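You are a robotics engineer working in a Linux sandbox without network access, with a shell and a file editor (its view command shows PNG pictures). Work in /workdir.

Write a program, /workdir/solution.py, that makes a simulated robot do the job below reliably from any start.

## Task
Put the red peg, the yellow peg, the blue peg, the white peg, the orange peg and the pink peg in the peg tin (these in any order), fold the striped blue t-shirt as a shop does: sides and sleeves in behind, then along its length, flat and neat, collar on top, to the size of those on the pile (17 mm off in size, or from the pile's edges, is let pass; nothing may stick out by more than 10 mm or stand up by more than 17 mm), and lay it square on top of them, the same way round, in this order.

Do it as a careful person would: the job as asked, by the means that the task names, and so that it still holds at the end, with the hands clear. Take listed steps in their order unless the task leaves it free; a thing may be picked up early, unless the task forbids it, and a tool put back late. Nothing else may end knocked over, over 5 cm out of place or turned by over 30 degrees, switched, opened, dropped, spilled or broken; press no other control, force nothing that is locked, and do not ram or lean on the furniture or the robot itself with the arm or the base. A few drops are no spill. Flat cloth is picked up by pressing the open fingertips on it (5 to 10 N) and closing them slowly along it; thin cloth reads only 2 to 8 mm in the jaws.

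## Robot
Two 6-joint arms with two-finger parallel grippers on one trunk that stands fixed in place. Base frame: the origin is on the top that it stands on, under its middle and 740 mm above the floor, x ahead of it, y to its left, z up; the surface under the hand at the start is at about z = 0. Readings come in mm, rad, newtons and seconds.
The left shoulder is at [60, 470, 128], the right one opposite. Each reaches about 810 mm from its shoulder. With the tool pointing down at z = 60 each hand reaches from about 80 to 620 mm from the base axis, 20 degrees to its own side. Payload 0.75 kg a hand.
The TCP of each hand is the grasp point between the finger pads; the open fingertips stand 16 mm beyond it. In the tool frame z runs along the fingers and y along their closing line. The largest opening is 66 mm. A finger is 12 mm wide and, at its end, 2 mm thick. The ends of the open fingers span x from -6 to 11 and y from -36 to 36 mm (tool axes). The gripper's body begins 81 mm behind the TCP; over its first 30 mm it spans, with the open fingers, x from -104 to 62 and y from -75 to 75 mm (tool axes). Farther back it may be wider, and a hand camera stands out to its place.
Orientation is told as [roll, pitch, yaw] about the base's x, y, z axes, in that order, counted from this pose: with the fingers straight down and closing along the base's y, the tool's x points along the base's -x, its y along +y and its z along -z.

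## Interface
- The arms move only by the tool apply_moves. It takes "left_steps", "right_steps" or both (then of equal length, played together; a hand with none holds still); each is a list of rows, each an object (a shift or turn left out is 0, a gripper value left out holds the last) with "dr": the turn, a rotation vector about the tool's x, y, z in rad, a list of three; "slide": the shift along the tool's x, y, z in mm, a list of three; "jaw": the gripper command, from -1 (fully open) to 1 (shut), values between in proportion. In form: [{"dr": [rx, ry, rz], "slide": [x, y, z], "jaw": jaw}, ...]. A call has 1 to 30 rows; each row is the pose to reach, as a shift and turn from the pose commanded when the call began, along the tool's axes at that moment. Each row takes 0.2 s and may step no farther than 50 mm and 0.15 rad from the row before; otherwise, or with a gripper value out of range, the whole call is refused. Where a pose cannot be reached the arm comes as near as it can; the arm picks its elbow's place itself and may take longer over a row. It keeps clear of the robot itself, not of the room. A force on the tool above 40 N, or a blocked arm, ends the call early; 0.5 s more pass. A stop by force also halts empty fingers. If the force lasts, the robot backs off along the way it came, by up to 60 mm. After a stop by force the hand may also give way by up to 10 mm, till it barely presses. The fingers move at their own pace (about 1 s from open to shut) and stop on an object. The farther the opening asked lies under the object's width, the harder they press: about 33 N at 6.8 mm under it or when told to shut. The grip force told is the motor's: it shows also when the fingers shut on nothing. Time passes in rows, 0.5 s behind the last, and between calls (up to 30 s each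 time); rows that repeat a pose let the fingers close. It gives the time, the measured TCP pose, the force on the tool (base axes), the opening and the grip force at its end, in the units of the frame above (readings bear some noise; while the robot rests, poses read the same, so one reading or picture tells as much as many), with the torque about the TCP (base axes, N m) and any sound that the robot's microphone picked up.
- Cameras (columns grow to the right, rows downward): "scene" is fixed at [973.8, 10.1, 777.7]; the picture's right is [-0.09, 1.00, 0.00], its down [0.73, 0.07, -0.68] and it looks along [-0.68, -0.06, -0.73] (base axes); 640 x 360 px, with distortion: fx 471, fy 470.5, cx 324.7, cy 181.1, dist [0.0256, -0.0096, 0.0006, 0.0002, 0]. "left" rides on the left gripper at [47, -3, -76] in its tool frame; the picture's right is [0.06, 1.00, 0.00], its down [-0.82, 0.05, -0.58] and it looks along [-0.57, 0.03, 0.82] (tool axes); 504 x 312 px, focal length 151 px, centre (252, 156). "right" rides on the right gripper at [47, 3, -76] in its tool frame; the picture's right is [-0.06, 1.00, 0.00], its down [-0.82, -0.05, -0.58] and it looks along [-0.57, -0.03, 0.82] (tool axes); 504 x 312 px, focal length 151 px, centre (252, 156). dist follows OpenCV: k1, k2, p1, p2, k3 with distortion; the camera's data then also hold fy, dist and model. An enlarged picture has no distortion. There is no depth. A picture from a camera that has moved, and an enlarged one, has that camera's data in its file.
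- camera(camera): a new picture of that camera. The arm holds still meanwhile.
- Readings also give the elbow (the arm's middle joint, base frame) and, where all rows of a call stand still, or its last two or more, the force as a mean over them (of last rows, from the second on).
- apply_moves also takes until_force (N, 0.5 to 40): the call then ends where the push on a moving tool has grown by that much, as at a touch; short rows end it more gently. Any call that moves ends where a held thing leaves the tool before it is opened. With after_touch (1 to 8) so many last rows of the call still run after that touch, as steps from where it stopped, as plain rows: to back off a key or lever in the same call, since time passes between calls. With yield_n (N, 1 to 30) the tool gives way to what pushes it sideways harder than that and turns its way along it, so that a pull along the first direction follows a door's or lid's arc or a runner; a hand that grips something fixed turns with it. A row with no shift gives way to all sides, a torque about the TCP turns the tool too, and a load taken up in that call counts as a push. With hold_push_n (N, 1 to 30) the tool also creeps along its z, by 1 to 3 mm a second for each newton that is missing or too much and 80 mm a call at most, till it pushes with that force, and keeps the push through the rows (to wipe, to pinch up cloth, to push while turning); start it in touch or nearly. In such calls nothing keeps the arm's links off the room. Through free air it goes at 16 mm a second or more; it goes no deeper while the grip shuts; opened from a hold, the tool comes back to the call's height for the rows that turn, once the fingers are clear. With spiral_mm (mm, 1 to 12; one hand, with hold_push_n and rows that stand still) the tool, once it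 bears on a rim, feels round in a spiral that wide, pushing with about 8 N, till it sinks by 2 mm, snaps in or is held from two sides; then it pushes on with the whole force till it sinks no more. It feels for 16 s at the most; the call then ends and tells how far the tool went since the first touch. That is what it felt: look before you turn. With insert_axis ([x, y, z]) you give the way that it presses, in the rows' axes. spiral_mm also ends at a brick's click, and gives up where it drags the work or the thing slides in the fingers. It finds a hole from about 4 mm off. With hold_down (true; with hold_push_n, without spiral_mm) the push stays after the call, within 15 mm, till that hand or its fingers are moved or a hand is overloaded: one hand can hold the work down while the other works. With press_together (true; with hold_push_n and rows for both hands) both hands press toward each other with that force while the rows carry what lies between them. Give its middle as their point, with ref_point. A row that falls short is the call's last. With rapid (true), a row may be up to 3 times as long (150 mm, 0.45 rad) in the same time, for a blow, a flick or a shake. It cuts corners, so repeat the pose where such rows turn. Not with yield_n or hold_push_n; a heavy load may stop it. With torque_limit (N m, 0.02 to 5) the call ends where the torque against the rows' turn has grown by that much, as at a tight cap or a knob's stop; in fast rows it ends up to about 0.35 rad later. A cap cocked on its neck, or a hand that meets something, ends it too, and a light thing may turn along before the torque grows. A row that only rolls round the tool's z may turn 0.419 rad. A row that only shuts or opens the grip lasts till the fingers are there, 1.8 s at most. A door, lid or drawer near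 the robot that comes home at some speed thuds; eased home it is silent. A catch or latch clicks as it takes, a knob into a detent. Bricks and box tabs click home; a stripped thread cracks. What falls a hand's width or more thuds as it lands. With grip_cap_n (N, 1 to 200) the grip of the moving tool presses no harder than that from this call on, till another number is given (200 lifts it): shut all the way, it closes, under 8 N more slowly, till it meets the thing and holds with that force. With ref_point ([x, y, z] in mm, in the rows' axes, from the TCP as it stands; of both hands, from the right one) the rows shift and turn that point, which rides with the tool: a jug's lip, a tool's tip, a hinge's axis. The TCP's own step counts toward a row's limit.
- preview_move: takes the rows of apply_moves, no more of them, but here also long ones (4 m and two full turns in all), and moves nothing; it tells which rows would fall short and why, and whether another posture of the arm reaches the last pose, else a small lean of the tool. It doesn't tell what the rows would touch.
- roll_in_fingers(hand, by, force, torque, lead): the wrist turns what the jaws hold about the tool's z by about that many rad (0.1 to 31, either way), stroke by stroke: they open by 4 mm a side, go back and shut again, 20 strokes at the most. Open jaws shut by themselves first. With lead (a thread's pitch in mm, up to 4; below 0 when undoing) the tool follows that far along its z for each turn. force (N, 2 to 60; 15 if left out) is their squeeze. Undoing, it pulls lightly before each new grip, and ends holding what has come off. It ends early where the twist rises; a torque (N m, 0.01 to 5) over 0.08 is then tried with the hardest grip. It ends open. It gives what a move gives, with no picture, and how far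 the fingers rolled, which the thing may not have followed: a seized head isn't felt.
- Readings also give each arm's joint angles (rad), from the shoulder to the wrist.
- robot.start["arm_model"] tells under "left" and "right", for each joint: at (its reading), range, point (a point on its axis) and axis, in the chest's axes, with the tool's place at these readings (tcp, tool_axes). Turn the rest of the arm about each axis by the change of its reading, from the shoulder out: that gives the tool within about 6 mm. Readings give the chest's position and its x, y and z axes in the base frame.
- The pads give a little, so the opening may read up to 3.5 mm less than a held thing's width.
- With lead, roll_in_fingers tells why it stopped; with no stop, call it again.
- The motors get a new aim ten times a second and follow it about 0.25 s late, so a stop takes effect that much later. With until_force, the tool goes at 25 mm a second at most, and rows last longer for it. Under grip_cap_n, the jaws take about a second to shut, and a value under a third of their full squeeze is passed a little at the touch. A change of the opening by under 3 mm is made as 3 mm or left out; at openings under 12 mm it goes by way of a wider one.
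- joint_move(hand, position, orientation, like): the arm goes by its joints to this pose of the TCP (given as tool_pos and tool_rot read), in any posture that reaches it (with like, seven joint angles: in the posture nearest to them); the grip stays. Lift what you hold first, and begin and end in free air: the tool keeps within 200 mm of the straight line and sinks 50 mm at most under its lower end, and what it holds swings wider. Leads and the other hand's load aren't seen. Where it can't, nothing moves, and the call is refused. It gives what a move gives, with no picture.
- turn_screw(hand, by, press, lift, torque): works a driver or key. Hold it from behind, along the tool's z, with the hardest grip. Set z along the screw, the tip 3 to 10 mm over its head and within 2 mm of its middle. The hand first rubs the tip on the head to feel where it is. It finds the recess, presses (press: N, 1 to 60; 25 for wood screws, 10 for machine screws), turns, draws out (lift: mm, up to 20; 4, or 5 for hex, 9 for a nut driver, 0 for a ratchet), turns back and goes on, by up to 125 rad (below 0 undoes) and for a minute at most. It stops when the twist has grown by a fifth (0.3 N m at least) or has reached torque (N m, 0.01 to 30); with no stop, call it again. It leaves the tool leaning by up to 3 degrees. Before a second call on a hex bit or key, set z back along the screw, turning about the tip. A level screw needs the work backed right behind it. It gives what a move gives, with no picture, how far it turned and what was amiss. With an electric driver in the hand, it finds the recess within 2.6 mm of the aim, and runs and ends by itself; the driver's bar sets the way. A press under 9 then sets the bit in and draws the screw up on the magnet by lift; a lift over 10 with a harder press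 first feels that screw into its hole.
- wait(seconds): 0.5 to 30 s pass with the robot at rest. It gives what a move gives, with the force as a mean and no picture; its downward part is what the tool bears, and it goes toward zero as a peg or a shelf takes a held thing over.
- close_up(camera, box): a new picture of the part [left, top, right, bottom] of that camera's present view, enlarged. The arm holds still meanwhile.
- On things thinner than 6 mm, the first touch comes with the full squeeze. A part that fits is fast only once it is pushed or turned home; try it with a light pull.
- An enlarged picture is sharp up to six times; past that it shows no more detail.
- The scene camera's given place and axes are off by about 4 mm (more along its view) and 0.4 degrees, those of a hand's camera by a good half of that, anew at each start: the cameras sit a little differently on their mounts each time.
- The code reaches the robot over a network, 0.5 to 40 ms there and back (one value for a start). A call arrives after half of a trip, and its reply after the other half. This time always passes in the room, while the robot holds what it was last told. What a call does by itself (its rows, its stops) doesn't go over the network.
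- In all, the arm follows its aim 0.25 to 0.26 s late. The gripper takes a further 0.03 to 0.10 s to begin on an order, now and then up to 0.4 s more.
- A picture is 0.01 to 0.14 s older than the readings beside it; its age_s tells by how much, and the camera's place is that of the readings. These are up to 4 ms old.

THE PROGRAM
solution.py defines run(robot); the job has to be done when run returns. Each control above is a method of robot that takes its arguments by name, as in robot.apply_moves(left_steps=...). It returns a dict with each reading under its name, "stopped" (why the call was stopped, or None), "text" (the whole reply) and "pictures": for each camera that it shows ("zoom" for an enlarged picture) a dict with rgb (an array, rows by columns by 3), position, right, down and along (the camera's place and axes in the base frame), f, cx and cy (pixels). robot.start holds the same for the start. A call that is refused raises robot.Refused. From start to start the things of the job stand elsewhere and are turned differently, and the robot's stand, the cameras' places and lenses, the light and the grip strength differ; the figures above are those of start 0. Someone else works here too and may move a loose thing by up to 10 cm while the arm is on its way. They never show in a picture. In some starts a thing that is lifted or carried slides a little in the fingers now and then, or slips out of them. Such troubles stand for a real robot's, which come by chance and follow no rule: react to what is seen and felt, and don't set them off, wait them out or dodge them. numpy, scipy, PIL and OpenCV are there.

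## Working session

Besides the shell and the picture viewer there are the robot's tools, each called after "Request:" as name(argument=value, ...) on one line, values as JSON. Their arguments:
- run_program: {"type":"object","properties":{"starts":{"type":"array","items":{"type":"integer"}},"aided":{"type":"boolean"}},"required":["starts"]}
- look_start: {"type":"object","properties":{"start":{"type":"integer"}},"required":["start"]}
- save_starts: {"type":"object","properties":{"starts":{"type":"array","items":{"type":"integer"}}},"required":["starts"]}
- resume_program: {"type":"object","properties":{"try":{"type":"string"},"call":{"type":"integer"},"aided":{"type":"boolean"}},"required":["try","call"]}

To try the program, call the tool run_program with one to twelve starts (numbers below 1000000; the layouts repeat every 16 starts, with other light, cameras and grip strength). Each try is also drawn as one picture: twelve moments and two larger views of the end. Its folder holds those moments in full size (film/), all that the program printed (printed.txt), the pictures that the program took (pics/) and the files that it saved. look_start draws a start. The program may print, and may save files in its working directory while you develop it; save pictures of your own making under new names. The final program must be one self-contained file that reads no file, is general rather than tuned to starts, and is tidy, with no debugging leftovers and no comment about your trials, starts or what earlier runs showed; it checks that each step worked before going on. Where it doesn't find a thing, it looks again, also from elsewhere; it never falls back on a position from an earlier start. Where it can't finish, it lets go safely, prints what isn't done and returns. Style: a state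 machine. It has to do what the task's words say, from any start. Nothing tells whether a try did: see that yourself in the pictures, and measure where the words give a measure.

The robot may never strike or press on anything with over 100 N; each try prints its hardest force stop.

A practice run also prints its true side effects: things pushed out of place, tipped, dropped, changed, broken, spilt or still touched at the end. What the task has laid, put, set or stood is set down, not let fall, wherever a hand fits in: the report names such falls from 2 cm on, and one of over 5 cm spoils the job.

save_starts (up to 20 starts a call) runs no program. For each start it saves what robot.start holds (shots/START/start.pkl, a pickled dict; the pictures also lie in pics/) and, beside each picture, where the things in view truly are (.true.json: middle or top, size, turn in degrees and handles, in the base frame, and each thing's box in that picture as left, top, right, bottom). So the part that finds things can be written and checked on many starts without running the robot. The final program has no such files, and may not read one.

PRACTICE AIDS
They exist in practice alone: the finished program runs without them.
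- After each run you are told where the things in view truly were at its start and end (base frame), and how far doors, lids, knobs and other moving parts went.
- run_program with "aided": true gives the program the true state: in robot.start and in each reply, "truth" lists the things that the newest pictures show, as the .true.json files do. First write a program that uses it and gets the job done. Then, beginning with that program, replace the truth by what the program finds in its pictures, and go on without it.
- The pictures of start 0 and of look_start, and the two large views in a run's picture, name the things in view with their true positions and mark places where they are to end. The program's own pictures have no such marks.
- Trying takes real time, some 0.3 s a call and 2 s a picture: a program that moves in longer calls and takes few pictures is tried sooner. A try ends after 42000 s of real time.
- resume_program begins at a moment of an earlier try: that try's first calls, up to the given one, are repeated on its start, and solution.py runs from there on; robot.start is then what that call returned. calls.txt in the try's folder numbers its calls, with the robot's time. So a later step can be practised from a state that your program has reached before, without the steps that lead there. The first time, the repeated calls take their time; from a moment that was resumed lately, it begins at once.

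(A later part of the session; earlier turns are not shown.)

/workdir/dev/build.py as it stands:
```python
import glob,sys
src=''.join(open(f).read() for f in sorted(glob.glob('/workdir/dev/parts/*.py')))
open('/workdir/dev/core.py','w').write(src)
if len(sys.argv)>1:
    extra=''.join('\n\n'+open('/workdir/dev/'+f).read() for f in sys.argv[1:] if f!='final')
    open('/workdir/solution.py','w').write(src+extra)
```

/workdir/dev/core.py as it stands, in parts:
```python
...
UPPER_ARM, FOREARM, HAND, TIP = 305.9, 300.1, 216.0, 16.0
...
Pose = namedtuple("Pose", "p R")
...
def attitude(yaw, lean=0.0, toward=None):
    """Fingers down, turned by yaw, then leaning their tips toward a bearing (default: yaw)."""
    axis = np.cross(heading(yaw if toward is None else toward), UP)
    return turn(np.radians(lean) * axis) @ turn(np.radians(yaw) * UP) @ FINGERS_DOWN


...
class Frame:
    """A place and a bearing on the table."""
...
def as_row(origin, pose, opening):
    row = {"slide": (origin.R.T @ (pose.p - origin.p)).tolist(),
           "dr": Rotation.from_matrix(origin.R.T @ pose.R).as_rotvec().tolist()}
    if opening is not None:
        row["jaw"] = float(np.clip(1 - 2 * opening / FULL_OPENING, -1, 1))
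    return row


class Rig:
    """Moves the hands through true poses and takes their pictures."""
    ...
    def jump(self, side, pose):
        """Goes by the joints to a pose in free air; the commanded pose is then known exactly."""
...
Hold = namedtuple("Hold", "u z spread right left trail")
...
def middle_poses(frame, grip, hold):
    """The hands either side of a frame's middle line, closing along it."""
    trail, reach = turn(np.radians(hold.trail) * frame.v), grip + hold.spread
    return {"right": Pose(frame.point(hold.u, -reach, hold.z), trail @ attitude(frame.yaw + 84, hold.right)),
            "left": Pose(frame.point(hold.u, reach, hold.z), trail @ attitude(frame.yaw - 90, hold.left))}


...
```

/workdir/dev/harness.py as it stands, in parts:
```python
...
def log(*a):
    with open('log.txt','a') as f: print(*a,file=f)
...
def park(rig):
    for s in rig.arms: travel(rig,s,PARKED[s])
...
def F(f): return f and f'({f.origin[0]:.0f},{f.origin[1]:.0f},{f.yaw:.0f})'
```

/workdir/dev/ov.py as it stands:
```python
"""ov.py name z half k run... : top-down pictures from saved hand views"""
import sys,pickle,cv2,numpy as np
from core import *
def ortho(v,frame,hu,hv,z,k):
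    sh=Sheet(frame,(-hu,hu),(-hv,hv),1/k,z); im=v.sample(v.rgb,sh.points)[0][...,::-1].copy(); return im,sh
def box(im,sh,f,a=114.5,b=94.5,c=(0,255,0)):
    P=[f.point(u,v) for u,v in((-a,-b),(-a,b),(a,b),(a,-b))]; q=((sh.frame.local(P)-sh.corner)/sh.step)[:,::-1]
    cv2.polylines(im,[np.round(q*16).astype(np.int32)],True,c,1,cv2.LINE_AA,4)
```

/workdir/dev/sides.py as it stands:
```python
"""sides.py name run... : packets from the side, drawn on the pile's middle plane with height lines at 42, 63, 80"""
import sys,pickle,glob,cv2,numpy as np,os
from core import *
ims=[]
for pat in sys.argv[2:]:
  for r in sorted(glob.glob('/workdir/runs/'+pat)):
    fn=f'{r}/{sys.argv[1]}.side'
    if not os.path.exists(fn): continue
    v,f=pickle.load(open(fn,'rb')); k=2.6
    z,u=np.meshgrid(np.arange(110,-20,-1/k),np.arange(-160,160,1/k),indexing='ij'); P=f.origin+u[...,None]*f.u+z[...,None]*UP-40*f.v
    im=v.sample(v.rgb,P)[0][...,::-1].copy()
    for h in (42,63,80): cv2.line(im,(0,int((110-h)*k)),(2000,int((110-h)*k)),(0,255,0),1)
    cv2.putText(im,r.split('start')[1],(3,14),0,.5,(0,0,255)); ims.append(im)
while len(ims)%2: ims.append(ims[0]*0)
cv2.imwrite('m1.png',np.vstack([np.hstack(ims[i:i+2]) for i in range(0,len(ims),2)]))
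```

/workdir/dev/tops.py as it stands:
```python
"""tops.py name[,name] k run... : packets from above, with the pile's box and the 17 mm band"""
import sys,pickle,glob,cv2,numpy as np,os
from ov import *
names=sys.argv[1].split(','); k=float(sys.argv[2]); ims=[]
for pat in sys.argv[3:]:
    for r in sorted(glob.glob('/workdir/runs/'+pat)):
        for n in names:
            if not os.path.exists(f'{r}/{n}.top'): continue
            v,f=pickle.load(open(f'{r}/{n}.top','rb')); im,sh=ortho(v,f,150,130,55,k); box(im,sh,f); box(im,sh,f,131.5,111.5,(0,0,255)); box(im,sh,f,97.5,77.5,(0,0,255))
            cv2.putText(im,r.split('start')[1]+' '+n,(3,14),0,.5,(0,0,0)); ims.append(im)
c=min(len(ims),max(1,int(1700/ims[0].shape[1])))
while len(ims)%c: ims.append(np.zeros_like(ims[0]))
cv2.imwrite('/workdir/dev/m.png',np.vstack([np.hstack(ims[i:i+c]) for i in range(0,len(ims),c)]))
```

```bash
cd /workdir/dev && cp ../solution.py exp23.py && cat > ../solution.py <<'E'
import sys; sys.path.insert(0,'/workdir/dev')
from harness import *
@guarded
def run(robot):
    rig=Rig(robot); park(rig); arm=rig.arms['left']
    tool=lambda a:Pose(a.p-TIP*a.R[:,2],a.R)
    def prev(poses):
        o=tool(arm.aim); return robot.preview_move(left_steps=[as_row(o,tool(p),None) for p in poses])['text'][:200]
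    rig.jump('left',Pose(np.array([260.,330.,160.]),attitude(-90,2)))
    for pile in (Frame((280,240),0),Frame((268,255),4),Frame((268,255),-4)):
        for l in (2,-10,12):
            log(F(pile),l,prev([middle_poses(pile,v,Hold(-58,z,0,14,l,0))['left'] for v,z in ((122,157),(122,87),(122,47),(95,47),(122,170))]))
        log('pat',prev([middle_poses(pile,v,Hold(u,z,0,14,l,0))['left'] for u,v,z,l in ((64,70,160,20),(64,70,58,20),(-8,70,58,20),(-8,30,58,40),(64,30,58,40))]))
    R=attitude(-10,32)
    for x,y in ((163,657),(150,640),(160,620),(165,605)):
        rig.jump('left',Pose(np.array([230.,660.,140.]),R))
        log(x,y,prev([Pose(np.array([x,y,z]),R) for z in (140.,50.,10.)]+[Pose(np.array([x+60,y-10,10.]),R)]))
E

```

```text
(no output)
```

Request:
run_program(starts=[13], aided=true)

```text
start 13: the program ran to its end; ended at 11 s after 23 calls; force stops 0; side effects: none; picture: runs/023_start13/film.png
truly, at the start (base frame, mm): peg middle [611.0, -312.0, 8.0], turned 79.0 degrees; tin top [357.0, -237.0, 4.0], turned 78.0 degrees; peg middle [536.0, -67.0, 8.0], turned -113.0 degrees; peg middle [562.0, -327.0, 8.0], turned 84.0 degrees; peg middle [624.0, -85.0, 8.0], turned 70.0 degrees; peg middle [571.0, -206.0, 8.0], turned -116.0 degrees; peg middle [485.0, -77.0, 8.0], turned 92.0 degrees; striped blue t-shirt middle [407.0, 142.0, 2.0], its own corners (two of the hem, then the upper outer ends) [[642.0, -20.0, 2.0], [635.0, 313.0, 2.0], [288.0, 392.0, 2.0], [297.0, -113.0, 3.0]], the middle of its top edge [204.0, 138.0, 2.0], 100% lying open; peg tin middle [357.0, -237.0, 25.0], turned 78.0 degrees
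truly, at the end (base frame, mm): peg middle [611.0, -312.0, 8.0], turned 79.0 degrees; tin top [357.0, -237.0, 4.0], turned 78.0 degrees; peg middle [536.0, -67.0, 8.0], turned -113.0 degrees; peg middle [562.0, -327.0, 8.0], turned 84.0 degrees; peg middle [624.0, -85.0, 8.0], turned 70.0 degrees; peg middle [571.0, -206.0, 8.0], turned -116.0 degrees; peg middle [485.0, -77.0, 8.0], turned 92.0 degrees; striped blue t-shirt middle [407.0, 142.0, 2.0], its own corners (two of the hem, then the upper outer ends) [[642.0, -20.0, 2.0], [635.0, 313.0, 2.0], [288.0, 392.0, 2.0], [297.0, -113.0, 3.0]], the middle of its top edge [204.0, 138.0, 2.0], 100% lying open; folded cream t-shirt middle [423.0, 569.0, 31.0], turned 108.0 degrees; folded red t-shirt middle [414.0, 559.0, 10.0], turned 106.0 degrees; peg tin middle [357.0, -237.0, 25.0], turned 78.0 degrees
```

```bash
cut -c1-260 /workdir/runs/023_start13/log.txt
```

```text
(280,240,0) 2 every row is in reach
(280,240,0) -10 every row is in reach
(280,240,0) 12 every row is in reach
pat every row is in reach
(268,255,4) 2 every row is in reach
(268,255,4) -10 every row is in reach
(268,255,4) 12 left hand would fall short: row 3 (row 3: the arm would meet the robot's body; short by 5.0 mm and 0.0 rad; another posture of the arm reaches the last pose)
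pat every row is in reach
(268,255,-4) 2 every row is in reach
(268,255,-4) -10 every row is in reach
(268,255,-4) 12 every row is in reach
pat every row is in reach
163 657 every row is in reach
150 640 every row is in reach
160 620 left hand would fall short: row 3, 4 (row 3: the arm would meet the robot's body; short by 15.0 mm and 0.0 rad; no clear posture reaches the last pose from here; it does with the tool turned by [-0.22
165 605 left hand would fall short: row 2, 3, 4 (row 2: the arm would meet the robot's body; short by 15.0 mm and 0.0 rad; no clear posture reaches the last pose from here; it does with the tool turned by [-0
```

```bash
cd /workdir/dev && cp exp23.py ../solution.py && python3 build.py && python3 dry.py 3 2>&1 | tail -3
```

```text
Done.
3 ok 102 calls 169 s 21 pics /tmp/tmp6td4znqg_start3
```

Request:
run_program(starts=[11,15,5,13,7,9,0,3,10,6], aided=true)

```text
start 11: the program ran to its end; ended at 345 s after 237 calls; force stops 0; side effects: none; picture: runs/024_start11/film.png
truly, at the start (base frame, mm): peg middle [548.0, -251.0, 8.0], turned -93.0 degrees; tin top [293.0, -233.0, 4.0], turned 61.0 degrees; peg middle [555.0, -116.0, 8.0], turned -101.0 degrees; peg middle [501.0, -251.0, 8.0], turned 81.0 degrees; peg middle [507.0, -151.0, 8.0], turned 97.0 degrees; peg middle [450.0, -288.0, 8.0], turned -87.0 degrees; peg middle [392.0, -59.0, 8.0], turned 69.0 degrees; striped blue t-shirt middle [334.0, 200.0, 2.0], its own corners (two of the hem, then the upper outer ends) [[565.0, 33.0, 2.0], [565.0, 366.0, 2.0], [219.0, 452.0, 3.0], [219.0, -52.0, 3.0]], the middle of its top edge [131.0, 200.0, 2.0], 100% lying open; peg tin middle [293.0, -233.0, 25.0], turned 61.0 degrees
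truly, at the end (base frame, mm): peg middle [307.0, -242.0, 12.0], turned -117.0 degrees; tin top [293.0, -233.0, 4.0], turned 61.0 degrees; peg middle [301.0, -214.0, 29.0], turned 152.0 degrees; peg middle [331.0, -253.0, 12.0], turned 61.0 degrees; peg middle [284.0, -250.0, 29.0], turned -26.0 degrees; peg middle [257.0, -213.0, 12.0], turned -119.0 degrees; peg middle [281.0, -225.0, 12.0], turned 62.0 degrees; striped blue t-shirt middle [322.0, 602.0, 53.0], its own corners (two of the hem, then the upper outer ends) [[231.0, 580.0, 56.0], [232.0, 626.0, 56.0], [273.0, 603.0, 47.0], [260.0, 651.0, 56.0]], the middle of its top edge [212.0, 615.0, 44.0], 27% lying open; folded cream t-shirt middle [315.0, 611.0, 31.0], turned 86.0 degrees; folded red t-shirt middle [303.0, 612.0, 10.0], turned 85.0 degrees; peg tin middle [293.0, -233.0, 25.0], turned 61.0 degrees
Done.

start 15: the program ran to its end; ended at 394 s after 264 calls; force stops 0; side effects: none; picture: runs/024_start15/film.png
truly, at the start (base frame, mm): peg middle [569.0, -291.0, 8.0], turned 51.0 degrees; tin top [174.0, -209.0, 4.0], turned 83.0 degrees; peg middle [570.0, -152.0, 8.0], turned -90.0 degrees; peg middle [395.0, -225.0, 8.0], turned 74.0 degrees; peg middle [516.0, -72.0, 8.0], turned 88.0 degrees; peg middle [406.0, -329.0, 8.0], turned -52.0 degrees; peg middle [465.0, -195.0, 8.0], turned 98.0 degrees; striped blue t-shirt middle [334.0, 150.0, 2.0], its own corners (two of the hem, then the upper outer ends) [[565.0, -17.0, 2.0], [566.0, 316.0, 2.0], [219.0, 402.0, 3.0], [219.0, -102.0, 3.0]], the middle of its top edge [131.0, 150.0, 2.0], 100% lying open; peg tin middle [174.0, -209.0, 25.0], turned 83.0 degrees
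truly, at the end (base frame, mm): peg middle [185.0, -211.0, 12.0], turned 84.0 degrees; tin top [174.0, -209.0, 4.0], turned 83.0 degrees; peg middle [183.0, -229.0, 29.0], turned 173.0 degrees; peg middle [216.0, -213.0, 12.0], turned 83.0 degrees; peg middle [176.0, -188.0, 29.0], turned -6.0 degrees; peg middle [127.0, -203.0, 12.0], turned 84.0 degrees; peg middle [156.0, -204.0, 12.0], turned 80.0 degrees; striped blue t-shirt middle [318.0, 584.0, 54.0], its own corners (two of the hem, then the upper outer ends) [[210.0, 572.0, 48.0], [236.0, 634.0, 49.0], [258.0, 570.0, 49.0], [292.0, 653.0, 63.0]], the middle of its top edge [208.0, 609.0, 41.0], 28% lying open; folded cream t-shirt middle [320.0, 590.0, 31.0], turned 74.0 degrees; folded red t-shirt middle [310.0, 593.0, 10.0], turned 74.0 degrees; peg tin middle [174.0, -209.0, 25.0], turned 83.0 degrees
pick_peg: the red peg was not caught
Done.

start 5: the program ran to its end; ended at 344 s after 244 calls; force stops 0; side effects: none; picture: runs/024_start5/film.png
truly, at the start (base frame, mm): peg middle [620.0, -318.0, 8.0], turned 88.0 degrees; tin top [282.0, -254.0, 4.0], turned 125.0 degrees; peg middle [591.0, -67.0, 8.0], turned -79.0 degrees; peg middle [612.0, -221.0, 8.0], turned 79.0 degrees; peg middle [546.0, -176.0, 8.0], turned 90.0 degrees; peg middle [430.0, -209.0, 8.0], turned -89.0 degrees; peg middle [462.0, -67.0, 8.0], turned 143.0 degrees; striped blue t-shirt middle [384.0, 150.0, 2.0], its own corners (two of the hem, then the upper outer ends) [[615.0, -17.0, 2.0], [616.0, 316.0, 2.0], [269.0, 402.0, 3.0], [269.0, -102.0, 3.0]], the middle of its top edge [181.0, 150.0, 2.0], 100% lying open; peg tin middle [282.0, -254.0, 25.0], turned 125.0 degrees
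truly, at the end (base frame, mm): peg middle [292.0, -248.0, 12.0], turned 122.0 degrees; tin top [282.0, -254.0, 4.0], turned 125.0 degrees; peg middle [288.0, -223.0, 29.0], turned -145.0 degrees; peg middle [290.0, -270.0, 29.0], turned 36.0 degrees; peg middle [317.0, -230.0, 12.0], turned 126.0 degrees; peg middle [244.0, -281.0, 12.0], turned -57.0 degrees; peg middle [266.0, -261.0, 12.0], turned -55.0 degrees; striped blue t-shirt middle [365.0, 575.0, 53.0], its own corners (two of the hem, then the upper outer ends) [[252.0, 572.0, 52.0], [287.0, 662.0, 52.0], [292.0, 589.0, 48.0], [346.0, 636.0, 57.0]], the middle of its top edge [269.0, 624.0, 46.0], 29% lying open; folded cream t-shirt middle [362.0, 578.0, 31.0], turned 65.0 degrees; peg tin middle [282.0, -254.0, 25.0], turned 125.0 degrees; folded red t-shirt middle [352.0, 573.0, 10.0], turned 63.0 degrees
pick_peg: the red peg was not caught
Done.

start 13: the program ran to its end; ended at 352 s after 242 calls; force stops 0; side effects: none; picture: runs/024_start13/film.png
truly, at the start (base frame, mm): peg middle [611.0, -312.0, 8.0], turned 79.0 degrees; tin top [357.0, -237.0, 4.0], turned 78.0 degrees; peg middle [536.0, -67.0, 8.0], turned -113.0 degrees; peg middle [562.0, -327.0, 8.0], turned 84.0 degrees; peg middle [624.0, -85.0, 8.0], turned 70.0 degrees; peg middle [571.0, -206.0, 8.0], turned -116.0 degrees; peg middle [485.0, -77.0, 8.0], turned 92.0 degrees; striped blue t-shirt middle [407.0, 142.0, 2.0], its own corners (two of the hem, then the upper outer ends) [[642.0, -20.0, 2.0], [635.0, 313.0, 2.0], [288.0, 392.0, 2.0], [297.0, -113.0, 3.0]], the middle of its top edge [204.0, 138.0, 2.0], 100% lying open; peg tin middle [357.0, -237.0, 25.0], turned 78.0 degrees
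truly, at the end (base frame, mm): peg middle [398.0, -244.0, 12.0], turned 79.0 degrees; tin top [357.0, -237.0, 4.0], turned 78.0 degrees; peg middle [366.0, -256.0, 29.0], turned 168.0 degrees; peg middle [312.0, -227.0, 12.0], turned 76.0 degrees; peg middle [361.0, -214.0, 29.0], turned -10.0 degrees; peg middle [340.0, -233.0, 12.0], turned -103.0 degrees; peg middle [368.0, -241.0, 12.0], turned 79.0 degrees; striped blue t-shirt middle [439.0, 573.0, 54.0], its own corners (two of the hem, then the upper outer ends) [[382.0, 513.0, 49.0], [342.0, 566.0, 46.0], [389.0, 520.0, 56.0], [374.0, 615.0, 62.0]], the middle of its top edge [328.0, 538.0, 43.0], 28% lying open; folded cream t-shirt middle [433.0, 575.0, 31.0], turned 110.0 degrees; folded red t-shirt middle [429.0, 568.0, 10.0], turned 109.0 degrees; peg tin middle [357.0, -237.0, 25.0], turned 78.0 degrees
Done.

start 7: the program ran to its end; ended at 351 s after 243 calls; force stops 0; side effects: none; picture: runs/024_start7/film.png
truly, at the start (base frame, mm): peg middle [627.0, -329.0, 8.0], turned 77.0 degrees; tin top [334.0, -294.0, 4.0], turned 100.0 degrees; peg middle [604.0, -167.0, 8.0], turned -83.0 degrees; peg middle [576.0, -376.0, 8.0], turned 84.0 degrees; peg middle [456.0, -167.0, 8.0], turned 93.0 degrees; peg middle [525.0, -332.0, 8.0], turned 97.0 degrees; peg middle [512.0, -174.0, 8.0], turned 109.0 degrees; striped blue t-shirt middle [384.0, 100.0, 2.0], its own corners (two of the hem, then the upper outer ends) [[615.0, -67.0, 2.0], [616.0, 266.0, 2.0], [269.0, 352.0, 3.0], [269.0, -152.0, 3.0]], the middle of its top edge [181.0, 100.0, 2.0], 100% lying open; peg tin middle [334.0, -294.0, 25.0], turned 100.0 degrees
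truly, at the end (base frame, mm): peg middle [336.0, -311.0, 29.0], turned 9.0 degrees; tin top [334.0, -294.0, 4.0], turned 100.0 degrees; peg middle [345.0, -270.0, 29.0], turned -170.0 degrees; peg middle [317.0, -298.0, 12.0], turned 99.0 degrees; peg middle [376.0, -287.0, 12.0], turned 99.0 degrees; peg middle [288.0, -303.0, 12.0], turned 99.0 degrees; peg middle [346.0, -292.0, 12.0], turned 101.0 degrees; striped blue t-shirt middle [489.0, 467.0, 53.0], its own corners (two of the hem, then the upper outer ends) [[385.0, 415.0, 56.0], [382.0, 496.0, 47.0], [445.0, 456.0, 46.0], [421.0, 486.0, 55.0]], the middle of its top edge [383.0, 453.0, 50.0], 28% lying open; folded cream t-shirt middle [484.0, 475.0, 31.0], turned 94.0 degrees; peg tin middle [334.0, -294.0, 25.0], turned 100.0 degrees; folded red t-shirt middle [479.0, 468.0, 10.0], turned 93.0 degrees
Done.

start 9: the program ran to its end; ended at 368 s after 251 calls; force stops 0; side effects: none; picture: runs/024_start9/film.png
truly, at the start (base frame, mm): peg middle [638.0, -274.0, 8.0], turned 95.0 degrees; tin top [250.0, -209.0, 4.0], turned 102.0 degrees; peg middle [586.0, -67.0, 8.0], turned -85.0 degrees; peg middle [581.0, -333.0, 8.0], turned 106.0 degrees; peg middle [572.0, -211.0, 8.0], turned 106.0 degrees; peg middle [397.0, -257.0, 8.0], turned -74.0 degrees; peg middle [428.0, -152.0, 8.0], turned 81.0 degrees; striped blue t-shirt middle [367.0, 137.0, 2.0], its own corners (two of the hem, then the upper outer ends) [[598.0, -26.0, 7.0], [598.0, 304.0, 2.0], [252.0, 389.0, 2.0], [253.0, -116.0, 3.0]], the middle of its top edge [164.0, 137.0, 2.0], 100% lying open; peg tin middle [250.0, -209.0, 25.0], turned 102.0 degrees
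truly, at the end (base frame, mm): peg middle [254.0, -227.0, 29.0], turned 13.0 degrees; tin top [250.0, -209.0, 4.0], turned 102.0 degrees; peg middle [248.0, -190.0, 29.0], turned -167.0 degrees; peg middle [236.0, -213.0, 12.0], turned -78.0 degrees; peg middle [265.0, -205.0, 12.0], turned 102.0 degrees; peg middle [208.0, -221.0, 12.0], turned -78.0 degrees; peg middle [293.0, -200.0, 12.0], turned 101.0 degrees; striped blue t-shirt middle [424.0, 557.0, 51.0], its own corners (two of the hem, then the upper outer ends) [[386.0, 427.0, 38.0], [326.0, 540.0, 48.0], [385.0, 500.0, 47.0], [349.0, 519.0, 49.0]], the middle of its top edge [335.0, 498.0, 43.0], 30% lying open; folded cream t-shirt middle [422.0, 569.0, 31.0], turned 121.0 degrees; folded red t-shirt middle [423.0, 565.0, 10.0], turned 122.0 degrees; peg tin middle [250.0, -209.0, 25.0], turned 102.0 degrees
check_packet: the shirt reaches [2.0, -8.0, 24.0, 2.0] mm beyond the pile's edges
check_packet: the shirt reaches [2.0, -8.0, 26.0, 2.0] mm beyond the pile's edges
Not done: lay the folded shirt square on the pile

start 0: the program ran to its end; ended at 354 s after 245 calls; force stops 0; side effects: none; picture: runs/024_start0/film.png
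truly, at the start (base frame, mm): peg middle [577.0, -238.0, 8.0], turned -145.0 degrees; tin top [216.0, -165.0, 4.0], turned 92.0 degrees; peg middle [515.0, -13.0, 8.0], turned -68.0 degrees; peg middle [398.0, -289.0, 8.0], turned 73.0 degrees; peg middle [399.0, -114.0, 8.0], turned 79.0 degrees; peg middle [506.0, -268.0, 8.0], turned -100.0 degrees; peg middle [341.0, -158.0, 8.0], turned 75.0 degrees; striped blue t-shirt middle [334.0, 200.0, 2.0], its own corners (two of the hem, then the upper outer ends) [[565.0, 33.0, 2.0], [566.0, 366.0, 2.0], [219.0, 452.0, 3.0], [219.0, -52.0, 3.0]], the middle of its top edge [131.0, 200.0, 2.0], 100% lying open; peg tin middle [216.0, -165.0, 25.0], turned 92.0 degrees
truly, at the end (base frame, mm): peg middle [208.0, -181.0, 29.0], turned -178.0 degrees; tin top [210.0, -166.0, 4.0], turned 92.0 degrees; peg middle [211.0, -143.0, 29.0], turned -178.0 degrees; peg middle [168.0, -167.0, 12.0], turned 91.0 degrees; peg middle [194.0, -166.0, 12.0], turned 92.0 degrees; peg middle [223.0, -164.0, 12.0], turned -88.0 degrees; peg middle [252.0, -164.0, 12.0], turned 92.0 degrees; striped blue t-shirt middle [410.0, 589.0, 53.0], its own corners (two of the hem, then the upper outer ends) [[304.0, 558.0, 50.0], [312.0, 623.0, 49.0], [353.0, 599.0, 49.0], [388.0, 652.0, 56.0]], the middle of its top edge [301.0, 610.0, 46.0], 28% lying open; folded cream t-shirt middle [402.0, 586.0, 31.0], turned 83.0 degrees; folded red t-shirt middle [398.0, 591.0, 10.0], turned 82.0 degrees; peg tin middle [210.0, -166.0, 25.0], turned 92.0 degrees
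pick_peg: the yellow peg is not where it was seen
Done.

start 3: the program ran to its end; ended at 356 s after 244 calls; force stops 0; side effects: none; picture: runs/024_start3/film.png
truly, at the start (base frame, mm): peg middle [566.0, -247.0, 8.0], turned -76.0 degrees; tin top [292.0, -224.0, 4.0], turned 122.0 degrees; peg middle [570.0, -87.0, 8.0], turned -101.0 degrees; peg middle [511.0, -267.0, 8.0], turned 86.0 degrees; peg middle [516.0, -79.0, 8.0], turned 103.0 degrees; peg middle [426.0, -243.0, 8.0], turned -91.0 degrees; peg middle [427.0, -23.0, 8.0], turned 80.0 degrees; striped blue t-shirt middle [334.0, 200.0, 2.0], its own corners (two of the hem, then the upper outer ends) [[565.0, 33.0, 2.0], [566.0, 366.0, 2.0], [219.0, 452.0, 3.0], [219.0, -52.0, 3.0]], the middle of its top edge [131.0, 200.0, 2.0], 100% lying open; peg tin middle [292.0, -224.0, 25.0], turned 122.0 degrees
truly, at the end (base frame, mm): peg middle [271.0, -225.0, 12.0], turned -56.0 degrees; tin top [285.0, -216.0, 4.0], turned 126.0 degrees; peg middle [270.0, -199.0, 29.0], turned -142.0 degrees; peg middle [320.0, -189.0, 12.0], turned 126.0 degrees; peg middle [293.0, -232.0, 29.0], turned 37.0 degrees; peg middle [248.0, -242.0, 12.0], turned -53.0 degrees; peg middle [294.0, -205.0, 12.0], turned 128.0 degrees; striped blue t-shirt middle [391.0, 636.0, 52.0], its own corners (two of the hem, then the upper outer ends) [[335.0, 542.0, 55.0], [277.0, 618.0, 47.0], [358.0, 570.0, 52.0], [332.0, 631.0, 54.0]], the middle of its top edge [299.0, 580.0, 45.0], 29% lying open; folded cream t-shirt middle [382.0, 631.0, 31.0], turned 119.0 degrees; folded red t-shirt middle [383.0, 631.0, 10.0], turned 119.0 degrees; peg tin middle [285.0, -216.0, 25.0], turned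 126.0 degrees
Done.

start 10: the program ran to its end; ended at 358 s after 239 calls; force stops 0; side effects: none; picture: runs/024_start10/film.png
truly, at the start (base frame, mm): peg middle [565.0, -211.0, 8.0], turned 87.0 degrees; tin top [200.0, -184.0, 4.0], turned 89.0 degrees; peg middle [546.0, -28.0, 8.0], turned 98.0 degrees; peg middle [505.0, -253.0, 8.0], turned 81.0 degrees; peg middle [525.0, -141.0, 8.0], turned 88.0 degrees; peg middle [338.0, -148.0, 8.0], turned -105.0 degrees; peg middle [446.0, -47.0, 8.0], turned 68.0 degrees; striped blue t-shirt middle [334.0, 200.0, 2.0], its own corners (two of the hem, then the upper outer ends) [[565.0, 33.0, 2.0], [566.0, 366.0, 2.0], [219.0, 452.0, 3.0], [219.0, -52.0, 3.0]], the middle of its top edge [131.0, 200.0, 2.0], 100% lying open; peg tin middle [200.0, -184.0, 25.0], turned 89.0 degrees
truly, at the end (base frame, mm): peg middle [186.0, -184.0, 12.0], turned 89.0 degrees; tin top [200.0, -184.0, 4.0], turned 89.0 degrees; peg middle [200.0, -162.0, 29.0], turned 1.0 degrees; peg middle [243.0, -185.0, 12.0], turned 89.0 degrees; peg middle [214.0, -184.0, 12.0], turned 91.0 degrees; peg middle [156.0, -185.0, 12.0], turned -92.0 degrees; peg middle [197.0, -202.0, 29.0], turned -5.0 degrees; striped blue t-shirt middle [418.0, 577.0, 53.0], its own corners (two of the hem, then the upper outer ends) [[326.0, 518.0, 47.0], [309.0, 610.0, 46.0], [368.0, 549.0, 47.0], [367.0, 606.0, 55.0]], the middle of its top edge [310.0, 563.0, 43.0], 29% lying open; folded cream t-shirt middle [410.0, 577.0, 31.0], turned 97.0 degrees; folded red t-shirt middle [406.0, 567.0, 10.0], turned 98.0 degrees; peg tin middle [200.0, -184.0, 25.0], turned 89.0 degrees
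Done.

start 6: the program ran to its end; ended at 348 s after 239 calls; force stops 0; side effects: none; picture: runs/024_start6/film.png
truly, at the start (base frame, mm): peg middle [584.0, -322.0, 8.0], turned 90.0 degrees; tin top [319.0, -237.0, 4.0], turned 55.0 degrees; peg middle [568.0, -114.0, 8.0], turned -102.0 degrees; peg middle [532.0, -327.0, 8.0], turned 81.0 degrees; peg middle [515.0, -145.0, 8.0], turned 99.0 degrees; peg middle [479.0, -284.0, 8.0], turned -86.0 degrees; peg middle [383.0, -66.0, 8.0], turned 110.0 degrees; striped blue t-shirt middle [338.0, 144.0, 2.0], its own corners (two of the hem, then the upper outer ends) [[566.0, -27.0, 2.0], [573.0, 306.0, 2.0], [228.0, 398.0, 3.0], [218.0, -106.0, 3.0]], the middle of its top edge [135.0, 148.0, 2.0], 100% lying open; peg tin middle [319.0, -237.0, 25.0], turned 55.0 degrees
truly, at the end (base frame, mm): peg middle [332.0, -245.0, 12.0], turned 54.0 degrees; tin top [319.0, -237.0, 4.0], turned 55.0 degrees; peg middle [330.0, -221.0, 29.0], turned 146.0 degrees; peg middle [356.0, -261.0, 12.0], turned 56.0 degrees; peg middle [309.0, -253.0, 29.0], turned -31.0 degrees; peg middle [284.0, -212.0, 12.0], turned -123.0 degrees; peg middle [307.0, -229.0, 12.0], turned 55.0 degrees; striped blue t-shirt middle [398.0, 576.0, 53.0], its own corners (two of the hem, then the upper outer ends) [[301.0, 602.0, 49.0], [320.0, 625.0, 54.0], [349.0, 595.0, 47.0], [392.0, 649.0, 61.0]], the middle of its top edge [301.0, 634.0, 43.0], 27% lying open; folded cream t-shirt middle [392.0, 577.0, 31.0], turned 62.0 degrees; folded red t-shirt middle [386.0, 576.0, 10.0], turned 61.0 degrees; peg tin middle [319.0, -237.0, 25.0], turned 55.0 degrees
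Done.
```

```bash
cd /workdir/dev && for r in ../runs/024_*; do echo "== ${r##*start} $(grep -h 'measure_strip\|measure_packet' $r/log.txt | tr -s ' ' | tr '\n' ' ')"; grep -h 'R p[0-3]\|FAIL' $r/log.txt | sed 's/own.*neck/neck/' | cut -c1-200; done; python3 tops.py p0,p1,p2,p3 0.8 '024_start*'
```

```text
== 0  measure_strip (557,36,-1) 413.5 176.0  measure_packet [ 4.5 -1.5 -0.5 9.5] 
  R p0 top 76.0 neck [-107, 14, 48] cor [[90, -88], [104, 81], [-95, 102], [-90, -93]]
  R p1 top 76.0 neck [-107, 13, 48] cor [[90, -88], [104, 81], [-95, 97], [-91, -92]]
  R p2 top 77.0 neck [-107, 13, 47] cor [[91, -91], [105, 81], [-96, 97], [-91, -91]]
  R p3 top 72.0 neck [-107, 12, 46] cor [[92, -89], [105, 82], [-97, 98], [-90, -96]]
== 10  measure_strip (553,40,-0) 419.0 176.0  measure_packet [-2.5 -0.5 3.5 11.5] 
  R p0 top 77.0 neck [-104, 3, 46] cor [[95, -89], [105, 80], [-95, 104], [-98, -95]]
  R p1 top 77.0 neck [-103, 3, 44] cor [[95, -90], [105, 80], [-94, 98], [-91, -99]]
  R p2 top 73.0 neck [-101, 2, 43] cor [[99, -90], [107, 80], [-93, 98], [-91, -100]]
  R p3 top 69.0 neck [-106, -1, 43] cor [[98, -90], [106, 81], [-94, 96], [-96, -98]]
== 11  measure_strip (550,46,-0) 421.0 173.0  measure_packet [-0.5 0.5 9.5 -9.5] 
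  R p0 top 74.0 neck [-105, 1, 45] cor [[102, -81], [105, 77], [-101, 81], [-93, -104]]
  R p1 top 74.0 neck [-104, 2, 44] cor [[102, -81], [105, 77], [-101, 81], [-100, -93]]
  R p2 top 72.0 neck [-104, 1, 45] cor [[105, -85], [104, 82], [-100, 80], [-100, -94]]
  R p3 top 71.0 neck [-105, 1, 44] cor [[105, -84], [101, 81], [-101, 79], [-99, -96]]
== 13  measure_strip (546,47,-0) 421.0 167.0  measure_packet [ 5.5 -4.5 -3.5 10.5] 
  R p0 top 81.0 neck [-114, 3, 43] cor [[94, 71], [-98, 102], [-112, -83], [88, -93]]
  R p1 top 81.0 neck [-114, 3, 43] cor [[94, 71], [-104, 92], [-113, -83], [88, -93]]
  R p2 top 79.0 neck [-112, 1, 43] cor [[101, 68], [-102, 89], [-113, -85], [90, -96]]
  R p3 top 74.0 neck [-115, -3, 43] cor [[101, 67], [-95, 94], [-114, -90], [91, -97]]
== 15  measure_strip (549,39,-1) 423.5 170.0  measure_packet [ 6.5 -8.5 2.5 -3.5] 
  R p0 top 77.0 neck [-115, -7, 43] cor [[91, -88], [91, 81], [-109, 89], [-109, -93]]
  R p1 top 77.0 neck [-115, -6, 43] cor [[91, -88], [91, 81], [-114, 84], [-110, -91]]
  R p2 top 77.0 neck [-115, -8, 43] cor [[95, -92], [92, 75], [-108, 87], [-110, -94]]
  R p3 top 71.0 neck [-117, -12, 41] cor [[94, -93], [90, 77], [-110, 87], [-115, -91]]
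== 3  measure_strip (551,36,-1) 417.0 175.0  measure_packet [-2.5 1.5 8.5 7.5] 
  R p0 top 83.0 neck [-101, -4, 49] cor [[98, -89], [104, 80], [-94, 95], [-87, -101]]
  R p1 top 82.0 neck [-101, -4, 47] cor [[98, -89], [104, 80], [-93, 92], [-80, -105]]
  R p2 top 71.0 neck [-100, -4, 47] cor [[105, -90], [106, 82], [-94, 92], [-80, -105]]
  R p3 top 72.0 neck [-102, -5, 45] cor [[107, -89], [102, 85], [-96, 93], [-79, -107]]
== 5  measure_strip (546,43,-0) 417.0 171.0  measure_packet [ 2.5 -3.5 3.5 13.5] 
  R p0 top 85.0 neck [-108, 0, 49] cor [[99, 74], [-92, 106], [-97, -99], [95, -84]]
  R p1 top 85.0 neck [-108, 1, 47] cor [[95, -85], [99, 74], [-89, 104], [-99, -97]]
  R p2 top 77.0 neck [-107, 1, 48] cor [[98, -85], [101, 73], [-89, 104], [-99, -96]]
  R p3 top 71.0 neck [-107, 0, 46] cor [[89, -96], [101, 74], [-91, 103], [-99, -98]]
== 6  measure_strip (549,40,-1) 422.0 174.0  measure_packet [-0.5 -2.5 -3.5 0.5] 
  R p0 top 76.0 neck [-110, 9, 43] cor [[90, -83], [100, 76], [-109, 89], [-117, -71]]
  R p1 top 76.0 neck [-110, 9, 43] cor [[90, -83], [100, 76], [-109, 89], [-117, -71]]
  R p2 top 75.0 neck [-108, 7, 43] cor [[94, -87], [102, 72], [-108, 86], [-117, -72]]
  R p3 top 70.0 neck [-113, 7, 43] cor [[93, -87], [100, 73], [-102, 93], [-117, -74]]
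== 7  measure_strip (543,45,-0) 420.0 175.0  measure_packet [ 4.5 -5.5 13.5 -3.5] 
  R p0 top 76.0 neck [-103, -9, 53] cor [[100, -85], [99, 84], [-99, 82], [-80, -112]]
  R p1 top 77.0 neck [-103, -9, 52] cor [[100, -85], [99, 84], [-93, 88], [-80, -111]]
  R p2 top 75.0 neck [-102, -10, 52] cor [[102, -87], [103, 81], [-92, 87], [-80, -111]]
  R p3 top 73.0 neck [-103, -12, 50] cor [[103, -87], [100, 83], [-91, 87], [-81, -112]]
== 9  measure_strip (551,40,-1) 422.0 171.0  measure_packet [ 2.5 -7.5 24.5 2.5]  measure_packet [ 2.5 -7.5 25.5 1.5] 
  R p0 top 80.0 neck [-108, -11, 43] cor [[98, -81], [100, 79], [-102, 91], [-87, -125]]
  R p1 top 80.0 neck [-108, -12, 43] cor [[98, -81], [100, 79], [-103, 88], [-86, -121]]
  R p2 top 78.0 neck [-108, -12, 43] cor [[97, -85], [103, 77], [-102, 88], [-81, -130]]
  R p3 top 72.0 neck [-109, -13, 43] cor [[97, -84], [99, 79], [-102, 89], [-86, -123]]
```

View /workdir/dev/m.png

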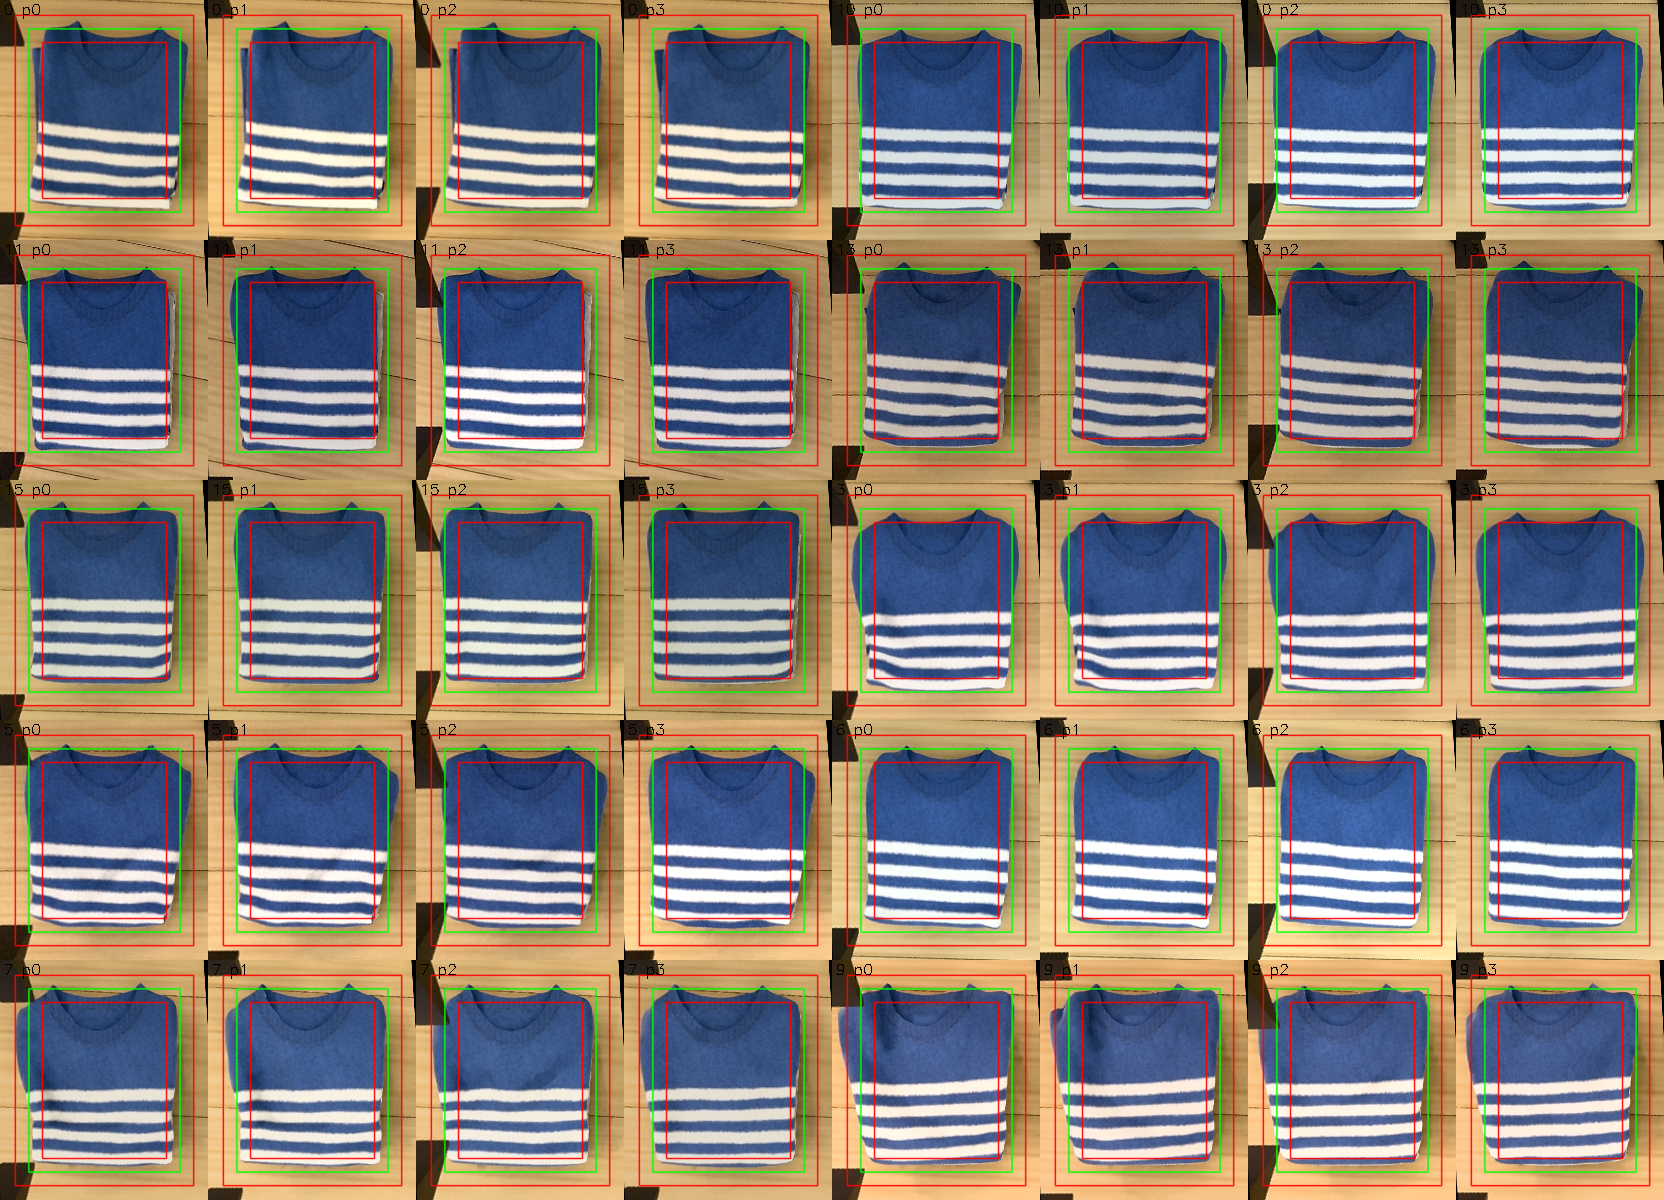

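```bash
cd /workdir/dev && cat strips.py hang.py; sed -n '/^fold_sides/,/^check_packet/p' ../runs/024_start9/log.txt | cut -c1-170; grep -h 'R p0' ../runs/024_*/log.txt | cut -c1-200
```

```text
"""strips.py run... : the strips from above"""
import sys,pickle,glob,cv2,numpy as np,re
from core import *
ims=[]
for pat in sys.argv[1:]:
  for r in sorted(glob.glob('/workdir/runs/'+pat)):
    m=re.search(r'view (\d+) left None\n   view (\d+) right None\n    measure_strip (.*)',open(r+'/log.txt').read())
    if not m: continue
    vs=[pickle.load(open(f'{r}/v{int(i):03d}.view','rb'))[0] for i in m.groups()[:2]]
    sh=Sheet(Frame((545,40),-1),(-480,30),(-125,125),1/.85,9); im=overhead(vs,sh,lambda a:a.astype(np.float32))[0][...,::-1].astype(np.uint8).copy()
    for v in (-88,88): cv2.line(im,(int((v+125)*.85),0),(int((v+125)*.85),999),(0,255,0),1)
    cv2.putText(im,r.split('start')[1]+' '+m.group(3).split()[-1],(3,14),0,.5,(0,0,255)); ims.append(im)
cv2.imwrite('m.png',np.hstack(ims))
"""hang.py index width run... : the index-th scene zoom of each run"""
import sys,glob,cv2,numpy as np,json
idx=[int(i) for i in sys.argv[1].split(',')]; W=int(sys.argv[2]); ims=[]
for i in idx:
  for pat in sys.argv[3:]:
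    for r in sorted(glob.glob('/workdir/runs/'+pat)):
        fs=[f for f in sorted(glob.glob(r+'/pics/*zoom.png')) if json.load(open(f[:-4]+'.json'))['position'][2]>600]
        if not -len(fs)<=i<len(fs): continue
        im=cv2.imread(fs[i]); h,w=im.shape[:2]; im=cv2.resize(im[:,w//2-h*5//8:w//2+h*5//8],(W,W*4//5),interpolation=cv2.INTER_AREA); cv2.putText(im,r.split('start')[1],(3,14),0,.5,(0,0,255)); ims.append(im)
c=min(len(ims),1700//W)
while len(ims)%c: ims.append(np.zeros_like(ims[0]))
cv2.imwrite('/workdir/dev/m1.png',np.vstack([np.hstack(ims[i:i+c]) for i in range(0,len(ims),c)]))
fold_sides 157.0 rt=607
   view 30 left None
    locate_open_shirt (599,138,0)
    shut t=171.8 rt=783 l p=[576.4  52.1   8.6] e=[-0.  -0.2  5.6] er=[ 0.  -0.9 -0.3] F=[-11.3  11.1   8.9] w=7.5
    shut t=171.8 rt=783 r p=[193.5  54.8   1.1] e=[-2.   0.8 -1.9] er=[-0.2  0.   0.9] F=[-3.  -7.1  9.8] w=4.0
    laid t=184.8 rt=1402 l p=[523.6 -28.5  16.6] e=[-0.1  4.6  4.6] er=[ 0.2 -0.3 -0.3] F=[-9.6 16.8  3.3] w=3.2
    laid t=184.8 rt=1402 r p=[140.2 -23.8   9.6] e=[ 1.4  0.7 -2.4] er=[-0.4 -0.   0. ] F=[ 1.8 12.1 -2.3] w=3.8
check_strip 187.3 rt=1475
   view 31 left None
   view 32 right None
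    measure_strip (551,40,-1) 422.0 171.0
fetch_pile 191.1 rt=1489
   view 33 left None
    find_pile (418,561,34)
   view 34 left None
    find_pile (418,561,34)
    plan_strokes [(180, 111, -6), (-90, 279, -23), (180, 122, -5)]
    push_pile (322,504,28)
   view 35 left None
    find_pile (319,503,31)
    plan_strokes [(-90, 280, -27), (180, 125, -5)]
    push_pile (405,239,5)
   view 36 left None
    find_pile (399,245,8)
    plan_strokes [(180, 120, -7)]
    push_pile (280,236,1)
   view 37 left None
    find_pile (280,239,2)
    plan_strokes []
fold_onto_pile 226.6 rt=1643
    shut t=234.9 rt=1828 l p=[336.7  99.6   7.2] e=[3.  1.4 1.2] er=[-0.3  0.2  0.8] F=[-1.9  8.1 14. ] w=8.5
    shut t=234.9 rt=1828 r p=[335.4 -15.    5.2] e=[ 3.1 -2.2 -0.8] er=[ 0.  -0.  -0.2] F=[-3.6 -8.6  9.6] w=5.0
    foll t=239.2 rt=2033 l p=[126.4 285.1 272.7] e=[-3.  -5.2  0.7] er=[-0.3 -0.1 -0.1] F=[ 1.9 -3.6  4. ] w=7.2
    foll t=239.2 rt=2033 r p=[134.5 174.1 272.5] e=[0.4 0.7 0.5] er=[0.1 0.2 0.2] F=[ -3.2 -13.4  -4.8] w=4.2
    foll t=244.0 rt=2248 l p=[361.4 300.5  64.8] e=[-2.6 -5.2 -1.2] er=[-0.4  0.2  0.1] F=[-7.4  2.7 -1.4] w=7.0
    foll t=244.0 rt=2248 r p=[369.3 180.8  73.1] e=[0.2 4.  7.1] er=[ 1.  -0.3 -0. ] F=[1.9 2.7 2.4] w=4.0
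    foll t=247.7 rt=2379 l p=[374.4 323.3 148.7] e=[-1.7 -5.9 -1.3] er=[-0.   0.1  0.1] F=[-1.1  0.5 -4.9] w=50.0
    foll t=247.7 rt=2379 r p=[384.4 157.  150.4] e=[1.4 2.7 0.4] er=[ 0.5 -0.2 -0.3] F=[ 8.8 14.8  0. ] w=50.2
check_packet 247.7 rt=2379
  R p0 top 76.0 own [[-99, -39, 52], [-98, 26, 50], [-54, 6, 49], [-25, 64, 56]] neck [-107, 14, 48] cor [[90, -88], [104, 81], [-95, 102], [-90, -93]]
  R p0 top 77.0 own [[-97, -41, 52], [-99, 46, 48], [-50, -23, 52], [-41, 38, 56]] neck [-104, 3, 46] cor [[95, -89], [105, 80], [-95, 104], [-98, -95]]
  R p0 top 74.0 own [[-84, -33, 56], [-85, 14, 57], [-42, -6, 49], [-58, 40, 57]] neck [-105, 1, 45] cor [[102, -81], [105, 77], [-101, 81], [-93, -104]]
  R p0 top 81.0 own [[-73, -43, 48], [-92, 18, 46], [-64, -36, 58], [-46, 57, 66]] neck [-114, 3, 43] cor [[94, 71], [-98, 102], [-112, -83], [88, -93]]
  R p0 top 77.0 own [[-104, -43, 47], [-96, 21, 50], [-56, -37, 53], [-48, 58, 68]] neck [-115, -7, 43] cor [[91, -88], [91, 81], [-109, 89], [-109, -93]]
  R p0 top 83.0 own [[-91, -54, 53], [-101, 40, 50], [-56, -43, 56], [-47, 23, 55]] neck [-101, -4, 49] cor [[98, -89], [104, 80], [-94, 95], [-87, -101]]
  R p0 top 85.0 own [[-103, -54, 52], [-106, 42, 52], [-71, -22, 49], [-42, 44, 61]] neck [-108, 0, 49] cor [[99, 74], [-92, 106], [-97, -99], [95, -84]]
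  R p0 top 76.0 own [[-98, -19, 50], [-90, 7, 59], [-53, -6, 52], [-42, 66, 67]] neck [-110, 9, 43] cor [[90, -83], [100, 76], [-109, 89], [-117, -71]]
  R p0 top 76.0 own [[-106, -48, 56], [-101, 32, 52], [-42, -15, 46], [-63, 20, 58]] neck [-103, -9, 53] cor [[100, -85], [99, 84], [-99, 82], [-80, -112]]
  R p0 top 80.0 own [[-106, -96, 41], [-97, 28, 48], [-68, -37, 47], [-88, 0, 50]] neck [-108, -11, 43] cor [[98, -81], [100, 79], [-102, 91], [-87, -125]]
```

```bash
cd /workdir/dev && python3 strips.py '024_start*' && python3 - <<'E'
import cv2,numpy as np
im=cv2.imread('m.png'); w=im.shape[1]//2; cv2.imwrite('m.png',cv2.resize(np.vstack([im[:,:w],im[:,w:2*w]]),None,fx=1.3,fy=1.3))
E
python3 sides.py p0 024_start9 024_start7 024_start3 024_start10 && cp m1.png m0.png && python3 sides.py p3 024_start9 024_start7 024_start3 024_start10 && python3 -c "
import cv2,numpy as np
cv2.imwrite('m1.png',cv2.resize(np.vstack([cv2.imread('m0.png'),cv2.imread('m1.png')]),None,fx=.8,fy=.8))"
```

```text
(no output)
```

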